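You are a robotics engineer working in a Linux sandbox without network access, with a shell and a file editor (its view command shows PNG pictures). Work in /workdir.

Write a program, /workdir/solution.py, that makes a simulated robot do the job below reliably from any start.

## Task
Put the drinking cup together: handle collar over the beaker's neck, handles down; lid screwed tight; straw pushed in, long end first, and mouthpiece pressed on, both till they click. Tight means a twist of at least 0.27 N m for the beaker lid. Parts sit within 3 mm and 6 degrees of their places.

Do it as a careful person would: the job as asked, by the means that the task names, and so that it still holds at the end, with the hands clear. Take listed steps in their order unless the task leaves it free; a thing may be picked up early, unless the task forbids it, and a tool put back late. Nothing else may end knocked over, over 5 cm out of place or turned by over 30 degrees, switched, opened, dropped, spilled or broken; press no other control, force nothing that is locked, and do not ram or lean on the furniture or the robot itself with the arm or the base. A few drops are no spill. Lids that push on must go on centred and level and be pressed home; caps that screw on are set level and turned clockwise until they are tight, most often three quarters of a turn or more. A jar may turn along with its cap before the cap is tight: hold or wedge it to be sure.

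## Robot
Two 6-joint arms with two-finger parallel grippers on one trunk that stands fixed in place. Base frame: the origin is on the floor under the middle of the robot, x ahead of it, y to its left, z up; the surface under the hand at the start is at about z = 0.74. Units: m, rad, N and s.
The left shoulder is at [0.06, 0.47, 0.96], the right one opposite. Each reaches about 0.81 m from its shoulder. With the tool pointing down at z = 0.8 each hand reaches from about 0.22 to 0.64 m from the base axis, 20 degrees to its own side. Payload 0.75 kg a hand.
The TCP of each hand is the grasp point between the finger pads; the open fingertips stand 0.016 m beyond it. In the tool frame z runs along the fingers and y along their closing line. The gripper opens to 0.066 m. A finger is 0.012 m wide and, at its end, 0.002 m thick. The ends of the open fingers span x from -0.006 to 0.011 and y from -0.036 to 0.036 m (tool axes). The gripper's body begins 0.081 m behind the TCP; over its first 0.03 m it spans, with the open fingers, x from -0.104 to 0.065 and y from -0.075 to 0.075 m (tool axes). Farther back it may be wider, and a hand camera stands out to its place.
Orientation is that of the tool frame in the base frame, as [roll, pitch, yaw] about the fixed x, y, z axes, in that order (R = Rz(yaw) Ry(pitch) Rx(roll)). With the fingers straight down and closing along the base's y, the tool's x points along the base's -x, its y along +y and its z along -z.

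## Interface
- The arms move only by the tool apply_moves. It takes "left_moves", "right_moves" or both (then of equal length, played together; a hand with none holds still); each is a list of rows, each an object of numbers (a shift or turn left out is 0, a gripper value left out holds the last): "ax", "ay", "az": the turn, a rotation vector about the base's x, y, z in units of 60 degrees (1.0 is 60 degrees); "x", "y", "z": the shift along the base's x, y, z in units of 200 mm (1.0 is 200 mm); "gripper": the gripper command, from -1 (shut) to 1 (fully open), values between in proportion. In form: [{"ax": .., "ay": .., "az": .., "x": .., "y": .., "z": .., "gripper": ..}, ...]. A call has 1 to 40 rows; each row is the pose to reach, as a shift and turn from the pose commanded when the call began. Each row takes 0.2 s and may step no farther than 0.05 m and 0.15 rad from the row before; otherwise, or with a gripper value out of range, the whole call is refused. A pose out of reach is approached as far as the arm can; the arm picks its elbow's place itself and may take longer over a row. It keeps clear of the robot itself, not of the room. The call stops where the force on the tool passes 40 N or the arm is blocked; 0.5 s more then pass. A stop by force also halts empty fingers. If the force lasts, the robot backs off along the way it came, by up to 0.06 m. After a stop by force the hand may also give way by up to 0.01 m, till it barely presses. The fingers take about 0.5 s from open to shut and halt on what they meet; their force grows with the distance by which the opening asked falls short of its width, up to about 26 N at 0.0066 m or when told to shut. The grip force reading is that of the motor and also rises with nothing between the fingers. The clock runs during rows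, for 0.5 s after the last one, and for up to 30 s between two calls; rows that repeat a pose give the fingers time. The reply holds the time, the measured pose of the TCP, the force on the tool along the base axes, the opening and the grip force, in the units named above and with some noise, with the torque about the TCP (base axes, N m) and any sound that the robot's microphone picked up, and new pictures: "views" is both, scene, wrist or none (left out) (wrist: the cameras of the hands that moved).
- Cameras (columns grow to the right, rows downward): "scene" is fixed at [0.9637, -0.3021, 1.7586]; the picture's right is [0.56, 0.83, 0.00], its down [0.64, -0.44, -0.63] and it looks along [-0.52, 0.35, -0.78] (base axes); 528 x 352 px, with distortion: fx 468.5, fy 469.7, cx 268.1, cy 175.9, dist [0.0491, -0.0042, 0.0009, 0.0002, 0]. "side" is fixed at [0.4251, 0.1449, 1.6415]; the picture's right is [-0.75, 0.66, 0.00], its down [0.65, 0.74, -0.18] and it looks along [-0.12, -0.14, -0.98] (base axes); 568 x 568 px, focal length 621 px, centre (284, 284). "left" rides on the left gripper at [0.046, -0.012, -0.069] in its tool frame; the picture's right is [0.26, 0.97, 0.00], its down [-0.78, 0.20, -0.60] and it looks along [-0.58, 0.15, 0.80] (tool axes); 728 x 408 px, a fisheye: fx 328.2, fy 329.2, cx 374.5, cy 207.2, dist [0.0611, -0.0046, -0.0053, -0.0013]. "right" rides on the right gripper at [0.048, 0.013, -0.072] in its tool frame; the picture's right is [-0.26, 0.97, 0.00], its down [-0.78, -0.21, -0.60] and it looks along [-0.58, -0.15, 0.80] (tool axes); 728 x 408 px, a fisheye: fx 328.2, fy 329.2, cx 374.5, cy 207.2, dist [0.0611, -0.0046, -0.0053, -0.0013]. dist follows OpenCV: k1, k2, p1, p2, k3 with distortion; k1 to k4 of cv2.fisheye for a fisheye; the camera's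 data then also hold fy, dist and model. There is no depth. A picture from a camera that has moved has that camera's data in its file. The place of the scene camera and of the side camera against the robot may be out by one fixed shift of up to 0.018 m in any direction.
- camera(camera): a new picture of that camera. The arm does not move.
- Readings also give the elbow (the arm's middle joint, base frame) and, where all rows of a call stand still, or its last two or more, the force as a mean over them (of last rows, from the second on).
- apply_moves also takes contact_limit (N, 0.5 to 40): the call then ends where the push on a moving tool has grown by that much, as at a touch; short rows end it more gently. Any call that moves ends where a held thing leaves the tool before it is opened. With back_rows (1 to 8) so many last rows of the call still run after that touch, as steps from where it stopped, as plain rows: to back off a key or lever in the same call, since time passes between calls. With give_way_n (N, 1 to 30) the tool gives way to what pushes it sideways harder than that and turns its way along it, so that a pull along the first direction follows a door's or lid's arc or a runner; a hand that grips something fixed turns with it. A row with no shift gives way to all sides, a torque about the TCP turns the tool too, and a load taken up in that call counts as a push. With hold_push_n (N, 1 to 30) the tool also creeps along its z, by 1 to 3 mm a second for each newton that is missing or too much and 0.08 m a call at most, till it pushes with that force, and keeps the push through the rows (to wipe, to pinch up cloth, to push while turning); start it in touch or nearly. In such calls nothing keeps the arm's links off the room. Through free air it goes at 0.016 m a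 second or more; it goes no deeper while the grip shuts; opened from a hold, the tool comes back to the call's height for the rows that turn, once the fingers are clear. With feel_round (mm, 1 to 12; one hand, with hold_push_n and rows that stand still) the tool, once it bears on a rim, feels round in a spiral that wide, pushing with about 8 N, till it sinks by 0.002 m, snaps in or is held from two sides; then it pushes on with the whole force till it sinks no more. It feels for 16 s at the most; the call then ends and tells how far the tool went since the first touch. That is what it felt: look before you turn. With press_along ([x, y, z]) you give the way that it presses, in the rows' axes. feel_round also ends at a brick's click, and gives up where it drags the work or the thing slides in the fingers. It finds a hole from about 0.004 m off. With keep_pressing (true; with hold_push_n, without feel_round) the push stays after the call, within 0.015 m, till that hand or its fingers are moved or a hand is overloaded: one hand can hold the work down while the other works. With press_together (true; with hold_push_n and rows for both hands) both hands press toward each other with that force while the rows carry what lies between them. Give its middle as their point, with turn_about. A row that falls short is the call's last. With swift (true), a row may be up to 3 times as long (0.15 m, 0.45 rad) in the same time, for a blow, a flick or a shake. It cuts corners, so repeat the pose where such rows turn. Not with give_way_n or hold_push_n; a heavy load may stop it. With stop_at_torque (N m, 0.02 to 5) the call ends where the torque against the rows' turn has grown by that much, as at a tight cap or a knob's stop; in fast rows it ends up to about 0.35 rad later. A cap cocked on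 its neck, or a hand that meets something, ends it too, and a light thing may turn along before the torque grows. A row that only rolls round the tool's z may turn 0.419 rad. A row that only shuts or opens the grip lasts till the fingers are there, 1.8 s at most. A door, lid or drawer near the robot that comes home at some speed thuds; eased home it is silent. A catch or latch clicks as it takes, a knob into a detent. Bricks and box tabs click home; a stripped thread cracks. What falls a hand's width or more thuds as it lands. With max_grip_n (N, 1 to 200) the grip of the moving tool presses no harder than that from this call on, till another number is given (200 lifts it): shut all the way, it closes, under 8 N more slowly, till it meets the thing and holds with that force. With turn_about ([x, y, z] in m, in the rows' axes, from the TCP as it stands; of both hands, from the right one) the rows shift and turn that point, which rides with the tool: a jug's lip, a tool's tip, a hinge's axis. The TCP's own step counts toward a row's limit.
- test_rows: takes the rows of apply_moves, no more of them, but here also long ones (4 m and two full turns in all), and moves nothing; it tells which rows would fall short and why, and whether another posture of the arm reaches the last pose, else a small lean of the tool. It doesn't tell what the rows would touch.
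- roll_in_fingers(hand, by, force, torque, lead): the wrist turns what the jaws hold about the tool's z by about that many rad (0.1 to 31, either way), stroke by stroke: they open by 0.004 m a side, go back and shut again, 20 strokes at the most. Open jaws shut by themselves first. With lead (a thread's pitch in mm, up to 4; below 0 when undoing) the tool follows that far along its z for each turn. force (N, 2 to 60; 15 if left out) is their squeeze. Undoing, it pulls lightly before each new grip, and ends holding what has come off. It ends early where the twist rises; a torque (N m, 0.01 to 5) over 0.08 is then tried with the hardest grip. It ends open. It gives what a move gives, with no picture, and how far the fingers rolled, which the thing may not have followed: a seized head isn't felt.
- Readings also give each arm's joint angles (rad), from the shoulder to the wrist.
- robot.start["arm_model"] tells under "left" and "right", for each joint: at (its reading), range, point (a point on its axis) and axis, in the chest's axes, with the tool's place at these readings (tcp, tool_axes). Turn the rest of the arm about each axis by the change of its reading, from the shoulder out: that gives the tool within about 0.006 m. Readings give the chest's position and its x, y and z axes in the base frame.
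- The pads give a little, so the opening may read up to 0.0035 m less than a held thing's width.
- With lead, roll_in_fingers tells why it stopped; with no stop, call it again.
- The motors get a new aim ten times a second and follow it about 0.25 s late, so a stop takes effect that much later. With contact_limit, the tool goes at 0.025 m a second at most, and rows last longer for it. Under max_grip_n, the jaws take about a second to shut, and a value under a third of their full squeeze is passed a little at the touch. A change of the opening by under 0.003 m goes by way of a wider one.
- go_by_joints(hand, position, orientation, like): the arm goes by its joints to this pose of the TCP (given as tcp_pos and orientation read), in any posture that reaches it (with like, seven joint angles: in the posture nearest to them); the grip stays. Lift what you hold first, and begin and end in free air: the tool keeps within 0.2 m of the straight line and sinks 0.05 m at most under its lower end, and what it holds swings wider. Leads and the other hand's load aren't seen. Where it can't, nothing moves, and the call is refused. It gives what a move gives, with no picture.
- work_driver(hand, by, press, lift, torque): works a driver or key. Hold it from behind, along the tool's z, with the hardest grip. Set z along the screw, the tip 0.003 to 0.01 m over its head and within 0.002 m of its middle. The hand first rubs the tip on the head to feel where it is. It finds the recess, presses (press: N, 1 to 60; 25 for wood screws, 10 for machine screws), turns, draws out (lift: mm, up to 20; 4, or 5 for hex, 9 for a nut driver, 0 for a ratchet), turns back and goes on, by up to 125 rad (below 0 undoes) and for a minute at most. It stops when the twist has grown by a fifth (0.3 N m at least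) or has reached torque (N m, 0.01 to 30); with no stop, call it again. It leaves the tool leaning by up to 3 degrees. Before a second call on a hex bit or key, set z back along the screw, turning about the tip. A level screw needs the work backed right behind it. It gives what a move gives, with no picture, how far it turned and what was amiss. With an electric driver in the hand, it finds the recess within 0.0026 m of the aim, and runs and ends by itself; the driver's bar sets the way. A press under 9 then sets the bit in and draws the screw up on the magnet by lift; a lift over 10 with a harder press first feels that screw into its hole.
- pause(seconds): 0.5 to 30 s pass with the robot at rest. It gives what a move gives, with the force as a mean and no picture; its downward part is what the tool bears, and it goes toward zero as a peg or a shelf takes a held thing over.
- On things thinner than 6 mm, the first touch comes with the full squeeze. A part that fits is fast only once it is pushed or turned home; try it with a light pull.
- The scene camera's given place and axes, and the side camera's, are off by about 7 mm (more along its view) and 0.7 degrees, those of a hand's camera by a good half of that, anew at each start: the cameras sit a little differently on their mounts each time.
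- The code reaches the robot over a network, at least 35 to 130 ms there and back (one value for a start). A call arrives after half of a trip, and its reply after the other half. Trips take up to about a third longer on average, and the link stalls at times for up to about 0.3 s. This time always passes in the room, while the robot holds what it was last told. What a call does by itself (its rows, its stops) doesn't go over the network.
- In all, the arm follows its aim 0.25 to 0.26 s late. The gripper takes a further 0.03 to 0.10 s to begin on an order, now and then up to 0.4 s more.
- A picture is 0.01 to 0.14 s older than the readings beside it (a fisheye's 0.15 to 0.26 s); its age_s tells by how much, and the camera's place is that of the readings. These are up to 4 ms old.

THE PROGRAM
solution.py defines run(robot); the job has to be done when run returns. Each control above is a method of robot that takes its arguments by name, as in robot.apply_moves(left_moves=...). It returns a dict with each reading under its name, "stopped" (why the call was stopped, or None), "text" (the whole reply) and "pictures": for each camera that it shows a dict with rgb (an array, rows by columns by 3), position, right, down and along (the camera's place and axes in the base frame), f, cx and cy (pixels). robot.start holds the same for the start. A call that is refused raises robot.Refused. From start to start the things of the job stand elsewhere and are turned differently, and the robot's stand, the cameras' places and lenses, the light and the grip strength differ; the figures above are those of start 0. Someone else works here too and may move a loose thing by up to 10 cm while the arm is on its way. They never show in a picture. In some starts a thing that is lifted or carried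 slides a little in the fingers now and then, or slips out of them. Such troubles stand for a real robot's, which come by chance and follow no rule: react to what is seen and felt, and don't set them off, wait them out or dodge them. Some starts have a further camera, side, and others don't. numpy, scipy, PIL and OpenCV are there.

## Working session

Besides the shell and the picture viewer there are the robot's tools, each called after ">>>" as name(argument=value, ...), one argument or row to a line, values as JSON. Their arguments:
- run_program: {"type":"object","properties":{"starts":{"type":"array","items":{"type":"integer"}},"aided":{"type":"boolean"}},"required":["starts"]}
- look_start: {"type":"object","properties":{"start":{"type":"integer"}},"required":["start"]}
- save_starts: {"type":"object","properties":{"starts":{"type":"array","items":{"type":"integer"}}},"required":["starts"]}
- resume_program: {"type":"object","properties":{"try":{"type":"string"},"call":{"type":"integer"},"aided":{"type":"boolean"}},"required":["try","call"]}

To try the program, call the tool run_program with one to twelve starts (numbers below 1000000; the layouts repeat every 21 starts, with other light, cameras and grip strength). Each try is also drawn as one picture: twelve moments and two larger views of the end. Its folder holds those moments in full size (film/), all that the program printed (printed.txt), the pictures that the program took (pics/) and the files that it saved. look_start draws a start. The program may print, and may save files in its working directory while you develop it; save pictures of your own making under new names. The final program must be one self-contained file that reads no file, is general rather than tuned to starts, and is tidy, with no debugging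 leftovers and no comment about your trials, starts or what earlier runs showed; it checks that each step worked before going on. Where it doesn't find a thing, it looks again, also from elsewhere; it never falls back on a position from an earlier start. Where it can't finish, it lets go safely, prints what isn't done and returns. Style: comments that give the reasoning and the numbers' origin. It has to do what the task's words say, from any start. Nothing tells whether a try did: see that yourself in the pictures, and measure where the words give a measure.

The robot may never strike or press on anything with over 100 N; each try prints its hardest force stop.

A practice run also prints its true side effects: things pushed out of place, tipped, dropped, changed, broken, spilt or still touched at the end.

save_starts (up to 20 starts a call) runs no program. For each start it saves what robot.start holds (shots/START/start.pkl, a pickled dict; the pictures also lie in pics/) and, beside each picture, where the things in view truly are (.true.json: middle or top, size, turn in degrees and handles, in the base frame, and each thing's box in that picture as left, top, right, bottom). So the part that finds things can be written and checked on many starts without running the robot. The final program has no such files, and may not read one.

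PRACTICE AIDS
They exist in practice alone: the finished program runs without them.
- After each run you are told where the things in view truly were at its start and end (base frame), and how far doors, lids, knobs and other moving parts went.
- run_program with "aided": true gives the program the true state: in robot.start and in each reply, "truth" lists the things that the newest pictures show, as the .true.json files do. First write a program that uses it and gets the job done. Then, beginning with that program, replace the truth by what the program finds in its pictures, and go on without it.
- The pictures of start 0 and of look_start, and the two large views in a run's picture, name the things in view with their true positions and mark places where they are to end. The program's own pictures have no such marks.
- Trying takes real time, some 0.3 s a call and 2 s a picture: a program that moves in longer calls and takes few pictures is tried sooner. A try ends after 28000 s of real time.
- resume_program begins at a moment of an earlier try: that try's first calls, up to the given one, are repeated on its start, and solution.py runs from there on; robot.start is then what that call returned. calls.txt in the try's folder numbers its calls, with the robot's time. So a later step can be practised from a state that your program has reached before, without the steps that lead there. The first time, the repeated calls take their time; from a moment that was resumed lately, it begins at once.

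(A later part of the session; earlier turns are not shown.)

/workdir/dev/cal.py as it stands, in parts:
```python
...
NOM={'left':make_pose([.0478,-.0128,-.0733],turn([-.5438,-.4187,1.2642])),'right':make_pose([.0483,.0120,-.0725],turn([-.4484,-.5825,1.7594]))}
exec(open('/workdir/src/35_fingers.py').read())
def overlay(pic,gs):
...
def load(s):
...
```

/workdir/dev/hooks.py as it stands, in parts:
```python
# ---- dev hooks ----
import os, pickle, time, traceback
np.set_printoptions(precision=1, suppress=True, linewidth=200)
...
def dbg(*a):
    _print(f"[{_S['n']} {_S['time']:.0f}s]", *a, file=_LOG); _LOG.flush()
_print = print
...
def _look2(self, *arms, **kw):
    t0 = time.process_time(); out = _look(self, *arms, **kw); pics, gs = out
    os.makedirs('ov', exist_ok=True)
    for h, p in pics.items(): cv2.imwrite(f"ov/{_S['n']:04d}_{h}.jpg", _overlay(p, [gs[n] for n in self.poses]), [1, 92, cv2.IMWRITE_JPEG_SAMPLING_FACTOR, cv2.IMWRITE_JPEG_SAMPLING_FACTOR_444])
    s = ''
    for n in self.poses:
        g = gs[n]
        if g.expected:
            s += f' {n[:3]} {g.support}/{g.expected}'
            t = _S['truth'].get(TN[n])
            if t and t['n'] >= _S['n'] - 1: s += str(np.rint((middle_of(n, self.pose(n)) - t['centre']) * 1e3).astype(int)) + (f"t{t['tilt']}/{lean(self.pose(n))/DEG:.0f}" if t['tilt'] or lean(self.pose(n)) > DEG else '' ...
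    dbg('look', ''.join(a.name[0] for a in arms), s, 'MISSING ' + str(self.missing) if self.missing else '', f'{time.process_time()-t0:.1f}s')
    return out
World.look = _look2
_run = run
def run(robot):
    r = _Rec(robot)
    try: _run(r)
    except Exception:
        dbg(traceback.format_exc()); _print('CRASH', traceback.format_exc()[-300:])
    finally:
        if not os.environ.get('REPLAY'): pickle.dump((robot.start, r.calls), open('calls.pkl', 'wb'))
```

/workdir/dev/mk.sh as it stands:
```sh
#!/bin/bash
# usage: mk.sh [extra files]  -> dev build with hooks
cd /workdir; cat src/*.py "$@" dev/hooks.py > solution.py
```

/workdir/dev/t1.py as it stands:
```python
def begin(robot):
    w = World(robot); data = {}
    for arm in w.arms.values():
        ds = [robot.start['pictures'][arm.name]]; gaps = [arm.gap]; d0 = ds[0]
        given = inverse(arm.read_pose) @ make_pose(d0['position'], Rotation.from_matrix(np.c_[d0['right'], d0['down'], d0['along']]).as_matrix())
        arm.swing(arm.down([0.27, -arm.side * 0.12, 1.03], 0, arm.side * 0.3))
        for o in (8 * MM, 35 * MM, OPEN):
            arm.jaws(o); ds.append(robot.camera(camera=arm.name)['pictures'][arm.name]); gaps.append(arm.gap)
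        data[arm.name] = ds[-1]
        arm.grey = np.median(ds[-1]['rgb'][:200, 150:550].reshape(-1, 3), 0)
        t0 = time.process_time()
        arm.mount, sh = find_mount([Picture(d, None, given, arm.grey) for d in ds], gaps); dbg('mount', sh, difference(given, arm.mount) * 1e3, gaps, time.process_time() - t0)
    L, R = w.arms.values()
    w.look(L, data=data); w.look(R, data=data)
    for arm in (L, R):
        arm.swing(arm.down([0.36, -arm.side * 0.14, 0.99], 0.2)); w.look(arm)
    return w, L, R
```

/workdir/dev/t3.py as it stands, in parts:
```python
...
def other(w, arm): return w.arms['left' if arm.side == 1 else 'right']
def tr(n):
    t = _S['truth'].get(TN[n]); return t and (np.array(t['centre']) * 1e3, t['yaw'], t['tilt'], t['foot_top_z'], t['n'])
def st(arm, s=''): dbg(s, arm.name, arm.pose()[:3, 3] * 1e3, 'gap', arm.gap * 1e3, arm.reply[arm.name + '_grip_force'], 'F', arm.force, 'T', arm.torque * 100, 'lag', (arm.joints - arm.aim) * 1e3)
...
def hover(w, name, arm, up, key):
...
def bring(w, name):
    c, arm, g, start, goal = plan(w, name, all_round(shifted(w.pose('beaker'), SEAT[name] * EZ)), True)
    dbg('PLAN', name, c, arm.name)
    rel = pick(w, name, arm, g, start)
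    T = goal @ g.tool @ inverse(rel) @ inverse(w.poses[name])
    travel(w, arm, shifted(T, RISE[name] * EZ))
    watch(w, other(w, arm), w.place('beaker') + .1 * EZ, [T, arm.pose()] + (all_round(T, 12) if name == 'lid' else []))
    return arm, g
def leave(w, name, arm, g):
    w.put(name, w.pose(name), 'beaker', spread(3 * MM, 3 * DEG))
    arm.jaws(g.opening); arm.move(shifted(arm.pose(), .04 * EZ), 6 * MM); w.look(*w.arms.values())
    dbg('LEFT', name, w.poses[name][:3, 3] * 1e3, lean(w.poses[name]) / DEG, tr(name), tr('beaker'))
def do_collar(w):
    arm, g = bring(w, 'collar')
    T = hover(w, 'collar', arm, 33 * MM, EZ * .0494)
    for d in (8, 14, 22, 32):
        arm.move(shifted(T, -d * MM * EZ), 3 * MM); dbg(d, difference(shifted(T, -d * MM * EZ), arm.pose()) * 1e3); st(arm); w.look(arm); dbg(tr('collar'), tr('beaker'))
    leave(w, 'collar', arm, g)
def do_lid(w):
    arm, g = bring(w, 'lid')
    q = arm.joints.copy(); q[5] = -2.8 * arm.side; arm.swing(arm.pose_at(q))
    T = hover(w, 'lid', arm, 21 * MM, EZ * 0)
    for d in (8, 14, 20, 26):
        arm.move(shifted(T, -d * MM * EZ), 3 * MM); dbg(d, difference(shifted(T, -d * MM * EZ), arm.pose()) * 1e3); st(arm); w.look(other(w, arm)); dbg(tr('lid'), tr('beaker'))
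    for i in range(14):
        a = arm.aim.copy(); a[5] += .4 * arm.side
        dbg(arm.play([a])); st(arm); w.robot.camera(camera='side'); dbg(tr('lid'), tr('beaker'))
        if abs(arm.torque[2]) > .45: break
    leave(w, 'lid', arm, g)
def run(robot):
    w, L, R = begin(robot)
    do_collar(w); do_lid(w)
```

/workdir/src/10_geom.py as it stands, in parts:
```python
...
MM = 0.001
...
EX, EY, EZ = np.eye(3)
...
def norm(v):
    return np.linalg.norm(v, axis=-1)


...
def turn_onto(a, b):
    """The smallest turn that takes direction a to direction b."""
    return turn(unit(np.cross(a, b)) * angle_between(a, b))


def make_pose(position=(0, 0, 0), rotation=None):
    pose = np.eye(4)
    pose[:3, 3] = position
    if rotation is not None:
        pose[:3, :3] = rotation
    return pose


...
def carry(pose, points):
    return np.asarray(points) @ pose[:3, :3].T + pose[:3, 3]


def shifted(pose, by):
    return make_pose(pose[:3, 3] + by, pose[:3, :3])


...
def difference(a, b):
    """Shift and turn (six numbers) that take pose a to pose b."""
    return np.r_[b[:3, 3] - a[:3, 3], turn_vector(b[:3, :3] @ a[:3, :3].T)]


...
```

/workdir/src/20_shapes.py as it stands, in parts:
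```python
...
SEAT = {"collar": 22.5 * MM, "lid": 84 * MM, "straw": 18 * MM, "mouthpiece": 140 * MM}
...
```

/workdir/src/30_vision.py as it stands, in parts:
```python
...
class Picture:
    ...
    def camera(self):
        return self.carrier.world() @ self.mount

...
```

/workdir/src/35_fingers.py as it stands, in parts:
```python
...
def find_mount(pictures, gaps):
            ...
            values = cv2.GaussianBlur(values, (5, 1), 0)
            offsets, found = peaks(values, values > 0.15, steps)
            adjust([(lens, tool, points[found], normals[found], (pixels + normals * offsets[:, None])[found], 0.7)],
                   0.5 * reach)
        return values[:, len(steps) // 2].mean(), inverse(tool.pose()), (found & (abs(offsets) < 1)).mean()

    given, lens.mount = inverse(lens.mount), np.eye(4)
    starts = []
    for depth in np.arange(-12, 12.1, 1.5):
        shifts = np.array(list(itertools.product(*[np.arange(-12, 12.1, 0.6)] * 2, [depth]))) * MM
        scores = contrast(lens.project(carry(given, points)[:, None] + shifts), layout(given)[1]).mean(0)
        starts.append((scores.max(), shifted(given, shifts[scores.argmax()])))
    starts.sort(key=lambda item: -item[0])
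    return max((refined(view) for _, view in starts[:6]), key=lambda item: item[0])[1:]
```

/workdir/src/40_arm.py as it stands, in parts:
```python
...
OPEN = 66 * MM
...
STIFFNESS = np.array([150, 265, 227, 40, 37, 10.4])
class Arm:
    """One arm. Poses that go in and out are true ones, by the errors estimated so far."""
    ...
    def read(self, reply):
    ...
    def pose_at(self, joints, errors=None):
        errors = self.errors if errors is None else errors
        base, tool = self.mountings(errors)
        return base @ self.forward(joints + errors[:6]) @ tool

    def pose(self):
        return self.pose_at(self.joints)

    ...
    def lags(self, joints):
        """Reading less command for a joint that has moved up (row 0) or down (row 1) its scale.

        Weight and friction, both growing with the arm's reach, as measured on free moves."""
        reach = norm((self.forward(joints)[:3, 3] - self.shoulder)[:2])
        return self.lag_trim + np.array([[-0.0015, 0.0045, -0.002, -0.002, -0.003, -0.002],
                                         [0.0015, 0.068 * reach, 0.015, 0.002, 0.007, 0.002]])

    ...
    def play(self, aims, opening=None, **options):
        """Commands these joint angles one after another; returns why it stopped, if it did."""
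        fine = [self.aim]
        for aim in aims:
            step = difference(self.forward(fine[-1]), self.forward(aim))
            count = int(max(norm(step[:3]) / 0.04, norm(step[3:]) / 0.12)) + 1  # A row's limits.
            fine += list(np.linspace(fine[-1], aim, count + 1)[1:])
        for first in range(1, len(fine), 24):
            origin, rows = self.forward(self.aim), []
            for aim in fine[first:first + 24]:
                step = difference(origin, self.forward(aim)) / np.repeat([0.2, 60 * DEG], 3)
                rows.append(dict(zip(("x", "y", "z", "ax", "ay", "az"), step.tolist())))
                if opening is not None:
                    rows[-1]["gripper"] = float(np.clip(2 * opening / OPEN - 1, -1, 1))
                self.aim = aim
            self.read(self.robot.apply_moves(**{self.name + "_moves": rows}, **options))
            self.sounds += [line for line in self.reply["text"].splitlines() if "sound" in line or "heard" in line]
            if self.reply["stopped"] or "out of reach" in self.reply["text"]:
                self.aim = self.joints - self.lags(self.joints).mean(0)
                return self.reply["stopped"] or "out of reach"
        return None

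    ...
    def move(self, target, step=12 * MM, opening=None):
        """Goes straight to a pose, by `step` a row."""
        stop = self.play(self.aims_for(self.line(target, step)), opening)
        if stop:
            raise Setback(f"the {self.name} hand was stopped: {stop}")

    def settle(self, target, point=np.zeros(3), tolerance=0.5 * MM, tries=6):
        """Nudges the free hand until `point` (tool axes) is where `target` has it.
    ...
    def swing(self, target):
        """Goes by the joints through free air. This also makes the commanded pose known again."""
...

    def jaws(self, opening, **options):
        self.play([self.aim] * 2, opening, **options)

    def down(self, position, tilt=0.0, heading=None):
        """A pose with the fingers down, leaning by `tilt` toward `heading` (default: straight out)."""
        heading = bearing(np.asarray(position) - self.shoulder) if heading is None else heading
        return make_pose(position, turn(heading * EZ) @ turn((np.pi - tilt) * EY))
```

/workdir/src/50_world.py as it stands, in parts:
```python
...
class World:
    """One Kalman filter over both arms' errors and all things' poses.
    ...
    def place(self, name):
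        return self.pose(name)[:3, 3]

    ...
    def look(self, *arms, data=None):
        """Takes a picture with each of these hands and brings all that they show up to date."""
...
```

```bash
cd /workdir && python3 - <<'E'
p='src/40_arm.py'; s=open(p).read()
s=s.replace('''            count = int(max(norm(step[:3]) / 0.04, norm(step[3:]) / 0.12)) + 1  # A row's limits.
''','''            angle = max(norm(step[3:]), abs(aim - fine[-1]).max())
            count = int(max(norm(step[:3]) / 0.04, angle / 0.12)) + 1  # Under a row's limits.
''')
s=s.replace('''    def jaws(self''','''    def give(self, force, point):
        """How far (rad) the joints' commands must lead them to exert `force` at `point` (tool axes).

        A command that merely lies deeper would push sideways almost as hard as down."""
        here = carry(self.pose(), point)
        levers = [(carry(self.pose_at(self.joints + step), point) - here) / 1e-5 for step in 1e-5 * np.eye(6)]
        return np.array(levers) @ force / STIFFNESS

    def jaws(self''')
open(p,'w').write(s)
p='src/35_fingers.py'; s=open(p).read()
s=s.replace("for depth in np.arange(-12, 12.1, 1.5):","for depth in np.arange(-24, 24.1, 2):").replace("[np.arange(-12, 12.1, 0.6)]","[np.arange(-14, 14.1, 0.7)]")
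open(p,'w').write(s)
E
cat > dev/t4.py <<'E'
def run(robot):
    arm = Arm(robot, 'left'); arm.errors[:6] = np.array([3,-2,-12,-80,40,-38])*1e-3
    arm.aim = arm.joints - np.array([-0.1, -5.1, -2.9, 0.5, -5.8, 15.5]) * 1e-3
    arm.play([arm.joints - arm.lags(arm.joints).mean(0)]); arm.jaws(OPEN); st(arm, 'open')
    a = arm.aim.copy(); a[5] = 2.8; arm.play([a]); arm.jaws(0)
    arm.play([arm.joints - [0, .0045, -.002, 0, 0, 0] + arm.give(-15 * EZ, EZ * .01)]); st(arm, 'regrip')
    for i in range(22):
        a = arm.aim.copy(); a[5] += .25 * arm.side
        arm.play([a]); st(arm); robot.camera(camera='scene'); dbg(tr('lid'), tr('beaker'))
        if abs(arm.torque[2]) > .6: return
E
dev/mk.sh dev/t1.py dev/t3.py dev/t4.py
```

```text
(no output)
```

>>> resume_program(
  try="008_start0",
  call=133,
  aided=true,
)

```text
start 0: the program ran to its end; ended at 168 s after 48 calls; force stops 0; side effects: dc handles is still touched; dc lid is still touched; picture: runs/010_start0/film.png
truly, at the start (base frame, m): drinking beaker middle [0.392, 0.052, 0.789], turned -74.0 degrees; handle collar middle [0.559, 0.17, 0.771], turned -169.0 degrees; beaker lid middle [0.4, 0.181, 0.753], turned -23.0 degrees; valve straw middle [0.468, -0.081, 0.808], turned -61.0 degrees; mouthpiece middle [0.49, -0.119, 0.778], turned -61.0 degrees; foam ball middle [0.476, -0.201, 0.772], turned -87.0 degrees; straw holder middle [0.479, -0.1, 0.756], turned -61.0 degrees; second target rod middle [0.552, -0.196, 0.774], turned to -0.0 degrees (shut 0.0, open 8.0); lid middle [0.58, 0.33, 0.9], turned -60.0 degrees; tumbler middle [0.445, 0.33, 0.786], turned -90.0 degrees; travel mug middle [0.58, 0.33, 0.816], turned -60.0 degrees; foam ball middle [0.641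, -0.087, 0.772], turned -83.0 degrees; foam ball middle [0.508, -0.392, 0.773], turned -75.0 degrees; fifth target rod middle [0.567, -0.377, 0.774], turned to 0.0 degrees (shut 0.0, open 8.0); first target rod middle [0.701, -0.08, 0.774], turned to -0.0 degrees (shut 0.0, open 8.0)
truly, at the end (base frame, m): drinking beaker middle [0.398, 0.047, 0.789], turned 106.0 degrees; handle collar middle [0.397, 0.047, 0.793], turned -135.0 degrees; beaker lid middle [0.398, 0.047, 0.838], turned 177.0 degrees; valve straw middle [0.468, -0.081, 0.808], turned -61.0 degrees; mouthpiece middle [0.49, -0.119, 0.778], turned -61.0 degrees; straw holder middle [0.479, -0.1, 0.756], turned -61.0 degrees; foam ball middle [0.476, -0.201, 0.772], turned -87.0 degrees; tumbler middle [0.445, 0.33, 0.786], turned -90.0 degrees; foam ball middle [0.641, -0.087, 0.772], turned -83.0 degrees; second target rod middle [0.552, -0.196, 0.774], turned to -0.0 degrees (shut 0.0, open 8.0); travel mug middle [0.58, 0.33, 0.816], turned -60.0 degrees; lid middle [0.58, 0.33, 0.9], turned -60.0 degrees; first target rod middle [0.701, -0.08, 0.774], turned to -0.0 degrees (shut 0.0, open 8.0); foam ball middle [0.508, -0.392, 0.773], turned -75.0 degrees
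truly, parts that move: second target rod turns from 0 (shut) to 8 (open) degrees: -0 at the start, -0 to -0 on the way, -0 at the end; fifth target rod turns from 0 (shut) to 8 (open) degrees: 0 at the start, 0 to 0 on the way, 0 at the end; first target rod turns from 0 (shut) to 8 (open) degrees: -0 at the start, -0 to -0 on the way, -0 at the end
```

```bash
cd /workdir/runs/010* && cat log.txt | cut -c1-200 | grep -v '^  ' | sed 's/array//g; s/[][(),]//g; s/  */ /g; s/99999[0-9]*//; s/00000[0-9]*//'
```

```text
2 126s open left 400.8 60.3 851.7 gap 66.1 0.0 F 0.7 0.1 -0.9 T 2. -2. 1. lag -0.6 20. 6.9 1. 1.8 -1. 
6 139s regrip left 391.8 55.9 847.6 gap 58.9 23.6 F 3.2 -5.3 22.2 T 11. 0. -12. lag 5.3 -24.3 -10.3 5.3 -5. -3.1
7 141s left 393.7 57.1 847.6 gap 58.9 23.8 F -0.5 0.5 17.4 T -5. 28. 14. lag 2.2 -26.4 -6.5 2.6 -10.7 25.7
8 141s 389. 31. 839. 101.0 0 0.826 0.852 8 390. 31. 789. -49.0 0 0.74 0.839 8
9 142s left 395.2 57. 848. gap 58.4 23.4 F -1.9 1.3 17.1 T -18. -3. 13. lag 0.1 -23.7 -12.9 3. -8. 30.4
10 142s 387. 31. 839. 87.0 1 0.826 0.853 10 388. 30. 790. -52.0 1 0.74 0.839 10
11 143s left 391.9 53.6 848.1 gap 58.4 23.6 F 4. -6.8 19.6 T 18. 27. 11. lag 6.8 -23. -14.2 8.6 -9.3 28.1
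12 143s 380. 29. 839. 72.0 1 0.826 0.853 12 381. 28. 790. -65.0 1 0.74 0.839 12
13 145s left 387.8 50.6 848.1 gap 58.4 23.4 F 0.8 -5.6 18.8 T -13. 18. 22. lag 15.2 -23.6 -13.1 12.1 -9.7 31.4
14 145s 373. 28. 840. 57.0 1 0.825 0.854 14 373. 27. 790. -77.0 1 0.74 0.84 14
15 146s left 384.1 48.6 848.1 gap 58.6 23.5 F -0.9 -3.7 19.7 T -1. 8. 14. lag 22.9 -24. -12.6 12.2 -6.6 28.1
16 146s 366. 28. 840. 42.0 2 0.825 0.854 16 366. 27. 790. -89.0 2 0.74 0.84 16
17 148s left 380.1 47.7 848. gap 58.6 23.4 F 0.7 -8.4 22.1 T 54. 48. 18. lag 28.5 -23.4 -13.4 16.1 2.9 28.2
18 148s 360. 31. 839. 28.0 1 0.825 0.853 18 360. 30. 790. -101.0 1 0.74 0.84 18
19 149s left 376.9 47.9 848. gap 58.6 22.6 F -9.9 5.7 22.2 T 22. 13. 20. lag 33.3 -23. -13.9 15.4 13.9 32.7
20 149s 356. 35. 839. 13.0 1 0.826 0.853 20 355. 34. 790. -113.0 1 0.74 0.84 20
21 150s left 375.7 49.4 847.7 gap 58.4 23.0 F -5.5 -0.3 27.3 T 91. 36. 31. lag 32.9 -25. -9. 16.9 17.1 41.6
22 150s 355. 40. 839. 0.0 1 0.826 0.853 22 354. 39. 790. -123.0 1 0.74 0.84 22
23 152s left 376.4 50.5 847.8 gap 58.4 23.1 F -7.4 4.1 26.5 T 54. 19. 23. lag 30.8 -25.1 -9.3 16.2 19.9 37.4
24 152s 356. 45. 839. -15.0 2 0.826 0.853 24 355. 45. 790. -133.0 2 0.739 0.84 24
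25 153s left 380.1 53.7 848.5 gap 58.3 22.5 F -7. 3.9 26.4 T 69. 26. 9. lag 23.5 -26.9 -8.5 10.8 21.6 22.1
26 153s 362. 51. 840. -30.0 3 0.826 0.854 26 360. 52. 790. -148.0 3 0.739 0.842 26
27 154s left 384.5 56.1 848.7 gap 58.3 23.6 F -4.7 2.8 27.6 T 62. 40. 6. lag 14.7 -27.5 -8.2 8.9 16.9 16.5
28 154s 369. 56. 840. -44.0 3 0.826 0.855 28 367. 57. 791. -162.0 3 0.739 0.842 28
29 156s left 387.6 58.5 848.5 gap 58.3 22.6 F -9.4 11.8 22.6 T 10. 4. 8. lag 7.3 -27.6 -7.3 8.4 15.6 16.3
30 156s 375. 60. 840. -58.0 3 0.826 0.855 30 374. 62. 791. -176.0 3 0.739 0.842 30
31 157s left 391.2 61.7 847.8 gap 58.3 23.3 F -4.8 6. 22.9 T 24. 35. 8. lag 1.4 -24.2 -11.3 0. 20.8 17.4
32 157s 382. 65. 839. -72.0 1 0.826 0.853 32 382. 66. 790. 170.0 1 0.74 0.84 32
33 158s left 394. 62.5 847.5 gap 58.1 22.6 F -0.5 1.4 23.5 T 37. 56. 25. lag -4.8 -25. -8.9 2.8 11.8 44.6
34 158s 388. 66. 839. -84.0 0 0.825 0.852 34 388. 66. 789. 159.0 0 0.74 0.838 34
35 160s left 393. 60.3 847.4 gap 58.2 22.6 F -7.2 8.9 21.4 T 0. -10. 30. lag -1.6 -21.9 -14.1 5.4 12.3 40.3
36 160s 390. 64. 839. -99.0 0 0.825 0.852 36 391. 64. 789. 153.0 0 0.74 0.838 36
37 161s left 389.7 57.2 847.7 gap 58.0 22.6 F 1.3 -4.2 23. T 64. 85. 30. lag 6.2 -23.3 -12.4 7.6 9.2 47. 
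38 161s 391. 59. 839. -113.0 0 0.825 0.852 38 391. 59. 789. 143.0 0 0.74 0.838 38
39 162s left 383.4 51.9 847.5 gap 58.0 21.9 F -5.7 1.2 21. T 57. 39. 34. lag 21.3 -23.2 -12.1 9.1 7.4 51.5
40 162s 388. 52. 839. -128.0 0 0.825 0.852 40 388. 52. 789. 128.0 0 0.74 0.838 40
41 164s left 382.6 52.8 847.4 gap 58.0 22.2 F -3.6 -2.2 24.8 T 77. 53. 51. lag 21.2 -24.3 -9.8 9.7 10.5 73. 
42 164s 389. 50. 838. -141.0 0 0.825 0.851 42 389. 50. 789. 122.0 0 0.74 0.838 42
43 165s left 383.2 55. 847.5 gap 58.0 21.8 F -9.7 8.8 23.2 T 34. -13. 48. lag 17.5 -25.8 -7. 10.1 14.4 59.9
44 165s 392. 49. 838. -156.0 0 0.825 0.851 44 392. 49. 789. 117.0 0 0.74 0.838 44
45 166s left 386.5 57.2 847.3 gap 58.0 22.3 F -1.5 -0.9 27.1 T 102. 37. 55. lag 10.7 -25.1 -7.8 8.3 13.2 64.9
46 166s 396. 48. 838. -169.0 0 0.825 0.851 46 396. 48. 789. 110.0 0 0.74 0.838 46
47 168s left 388.3 59.7 847.3 gap 57.9 21.5 F -6.4 5.3 24.4 T 52. 4. 67. lag 6.1 -27. -4.4 5.3 13.6 77. 
48 168s 398. 47. 838. 177.0 0 0.825 0.851 48 398. 47. 789. 106.0 0 0.74 0.838 48
```

```bash
cd /workdir && python3 - <<'E'
p='dev/hooks.py'; s=open(p).read()
s=s.replace('''    return out
World.look''','''    SNAPS[_S['n']] = pickle.dumps(({k: v for k, v in self.__dict__.items() if k not in ('robot', 'arms', 'pictures')}, {n: {k: v for k, v in a.__dict__.items() if k not in ('robot', 'reply')} for n, a in self.arms.items()}))
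    return out
SNAPS = {}
def restore(robot, path, n):
    wd, ad = pickle.loads(pickle.load(open(f'/workdir/runs/{path}/snaps.pkl', 'rb'))[n])
    s0, calls = pickle.load(open(f'/workdir/runs/{path}/calls.pkl', 'rb'))
    robot.start = {**s0, **robot.pause(seconds=.5)}
    w = World(robot); w.__dict__.update(wd)
    for k, a in w.arms.items(): a.__dict__.update(ad[k])
    return w
World.look''')
s=s.replace("open('calls.pkl', 'wb'))","open('calls.pkl', 'wb')); pickle.dump(SNAPS, open('snaps.pkl', 'wb'))")
s=s.replace('''    _print(f"[{_S['n']} {_S['time']:.0f}s]", *a, file=_LOG)''','''    a = [f'{x:.2f}' if isinstance(x, float) else x for x in a]
    _print(f"[{_S['n']} {_S['time']:.0f}s]", re.sub(r'(?<=\\S) +', ' ', ' '.join(map(str, a))).replace('[ ', '[').replace('array', ''), file=_LOG)''').replace("import os,","import re, os,")
open(p,'w').write(s)
p='dev/t3.py'; s=open(p).read()
s=s[:s.index('def do_collar')]
s=s.replace("return t and (np.array(t['centre']) * 1e3, t['yaw'], t['tilt'], t['foot_top_z'], t['n'])","return t and f\"{n[:3]}{np.rint(np.array(t['centre'][:2]) * 1e3)} y{t['yaw']:.0f} t{t['tilt']} z{t['foot_top_z'][0]*1e3-740:.0f}\" + ('' if t['n'] >= _S['n'] - 1 else 'OLD')")
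s+='''def do_collar(w):
    arm, g = bring(w, 'collar')
    T = hover(w, 'collar', arm, 33 * MM, EZ * .0494)
    arm.move(shifted(T, -31 * MM * EZ), 3 * MM)
    leave(w, 'collar', arm, g)
def press(arm, q, F, point):
    return q - arm.lags(q)[0] * [0, 1, 1, 0, 0, 0] + arm.give(-F * EZ, point)
def stroke(w, arm):
    a = press(arm, arm.joints, 18, EZ * .01); arm.play(list(np.linspace(arm.aim, a, 4)[1:])); st(arm, 'pressed')
    while arm.aim[5] * arm.side < 2.6:
        a = arm.aim.copy(); a[5] += (.3 if arm.torque[2] < .17 else .1) * arm.side
        arm.play([a]); w.robot.camera(camera='scene'); dbg(arm.force, arm.torque[2], (arm.joints - arm.aim)[5] * 1e3, arm.pose()[2, 3] * 1e3, arm.gap * 1e3, tr('lid'), tr('beaker'))
        if arm.torque[2] > .7: break
    done = arm.torque[2] > .7
    arm.play([arm.joints - arm.lags(arm.joints).mean(0)])
    return done
def do_lid(w):
    arm, g = bring(w, 'lid')
    q = arm.joints.copy(); q[5] = -2.8 * arm.side; arm.swing(arm.pose_at(q))
    T = hover(w, 'lid', arm, 21 * MM, EZ * 0)
    arm.move(shifted(T, -16 * MM * EZ), 3 * MM)
    for i in range(3):
        done = stroke(w, arm)
        leave(w, 'lid', arm, g)
        if done: break
        T = make_pose(w.place('lid') + .021 * EZ, T[:3, :3])
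        arm.swing(shifted(T, .035 * EZ)); w.look(arm)
        T = make_pose(w.place('lid') + .021 * EZ, turn_onto(T[:3, 2], -EZ) @ T[:3, :3])
        arm.settle(shifted(T, .018 * EZ)); arm.move(T, 4 * MM); arm.settle(T); arm.jaws(0)
def push_in(w, name, arm, g, T, depths, forces):
    for d in depths:
        arm.move(shifted(T, -d * MM * EZ), 3 * MM); dbg(d, difference(shifted(T, -d * MM * EZ), arm.pose()) * 1e3, arm.force); w.look(other(w, arm)); dbg(tr(name), tr('beaker'))
        if difference(shifted(T, -d * MM * EZ), arm.pose())[2] > .004: break
    for F in forces:
        arm.play(list(np.linspace(arm.aim, press(arm, arm.joints, F, EZ * .006), 3)[1:])); st(arm, F); w.look(other(w, arm)); dbg(tr(name), tr('beaker'))
        if 'click' in arm.reply['text']: break
    arm.play([arm.joints - arm.lags(arm.joints).mean(0)])
    leave(w, name, arm, g)
def do_straw(w):
    arm, g = bring(w, 'straw')
    T = hover(w, 'straw', arm, 99 * MM, EZ * 0)
    push_in(w, 'straw', arm, g, T, (10, 20, 50, 80, 90, 98, 106, 114), (4, 8, 12, 16, 20, 25))
def do_mouth(w):
    arm, g = bring(w, 'mouthpiece')
    SEAT['mouthpiece'] = w.poses['straw'][2, 3] + .1317 - .01
    T = hover(w, 'mouthpiece', arm, 16 * MM, EZ * 0)
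    push_in(w, 'mouthpiece', arm, g, T, (8, 13, 18, 23), (4, 8, 12, 16, 20, 25))
def run(robot):
    w, L, R = begin(robot)
    do_collar(w); do_lid(w); do_straw(w); do_mouth(w)
'''
open(p,'w').write(s)
E
dev/mk.sh dev/t1.py dev/t3.py
```

```text
(no output)
```

>>> run_program(
  starts=[0],
  aided=true,
)

```text
start 0: the program ran to its end; ended at 367 s after 435 calls; force stops 0; side effects: dc lid is still touched; picture: runs/011_start0/film.png
truly, at the start (base frame, m): drinking beaker middle [0.392, 0.052, 0.789], turned -74.0 degrees; handle collar middle [0.559, 0.17, 0.771], turned -169.0 degrees; beaker lid middle [0.4, 0.181, 0.753], turned -23.0 degrees; valve straw middle [0.468, -0.081, 0.808], turned -61.0 degrees; mouthpiece middle [0.49, -0.119, 0.778], turned -61.0 degrees; foam ball middle [0.476, -0.201, 0.772], turned -87.0 degrees; straw holder middle [0.479, -0.1, 0.756], turned -61.0 degrees; second target rod middle [0.552, -0.196, 0.774], turned to -0.0 degrees (shut 0.0, open 8.0); lid middle [0.58, 0.33, 0.9], turned -60.0 degrees; tumbler middle [0.445, 0.33, 0.786], turned -90.0 degrees; travel mug middle [0.58, 0.33, 0.816], turned -60.0 degrees; foam ball middle [0.641, -0.087, 0.772], turned -83.0 degrees; foam ball middle [0.508, -0.392, 0.773], turned -75.0 degrees; fifth target rod middle [0.567, -0.377, 0.774], turned to 0.0 degrees (shut 0.0, open 8.0); first target rod middle [0.701, -0.08, 0.774], turned to -0.0 degrees (shut 0.0, open 8.0)
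truly, at the end (base frame, m): drinking beaker middle [0.341, 0.17, 0.849], turned 64.0 degrees; handle collar middle [0.341, 0.172, 0.852], turned -90.0 degrees; beaker lid middle [0.338, 0.192, 0.891], turned -8.0 degrees; valve straw middle [0.343, -0.006, 0.746], turned 59.0 degrees; mouthpiece middle [0.49, -0.119, 0.778], turned -61.0 degrees; tumbler middle [0.445, 0.33, 0.786], turned -90.0 degrees; straw holder middle [0.479, -0.1, 0.756], turned -61.0 degrees; lid middle [0.58, 0.33, 0.9], turned -60.0 degrees; foam ball middle [0.476, -0.201, 0.772], turned -87.0 degrees; travel mug middle [0.58, 0.33, 0.816], turned -60.0 degrees; second target rod middle [0.552, -0.196, 0.774], turned to -0.0 degrees (shut 0.0, open 8.0); foam ball middle [0.641, -0.087, 0.772], turned -83.0 degrees; wooden peg middle [0.43, 0.5, 0.77], turned -90.0 degrees; first target rod middle [0.701, -0.08, 0.774], turned to -0.0 degrees (shut 0.0, open 8.0); wooden peg middle [0.564, 0.482, 0.776], turned -90.0 degrees; wooden peg middle [0.43, 0.57, 0.77], turned -90.0 degrees
truly, parts that move: second target rod turns from 0 (shut) to 8 (open) degrees: -0 at the start, -0 to -0 on the way, -0 at the end; fifth target rod turns from 0 (shut) to 8 (open) degrees: 0 at the start, 0 to 0 on the way, 0 at the end; first target rod turns from 0 (shut) to 8 (open) degrees: -0 at the start, -0 to -0 on the way, -0 at the end; seventh target button slides from 0 (shut) to 3 (open) mm: -0 at the start, -0 to -0 on the way, -0 at the end; sixth target button slides from 0 (shut) to 3 (open) mm: -0 at the start, -0 to -0 on the way, -0 at the end; second servo bracket turns from -1 (shut) to 90 (open) degrees: -1.2 at the start, -1.2 to -1.2 on the way, -1.2 at the end
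    return _nx.concatenate(arrs, 0, dtype=dtype, casting=casting)
           ~~~~~~~~~~~~~~~^^^^^^^^^^^^^^^^^^^^^^^^^^^^^^^^^^^^^^^
ValueError: need at least one array to concatenate
```

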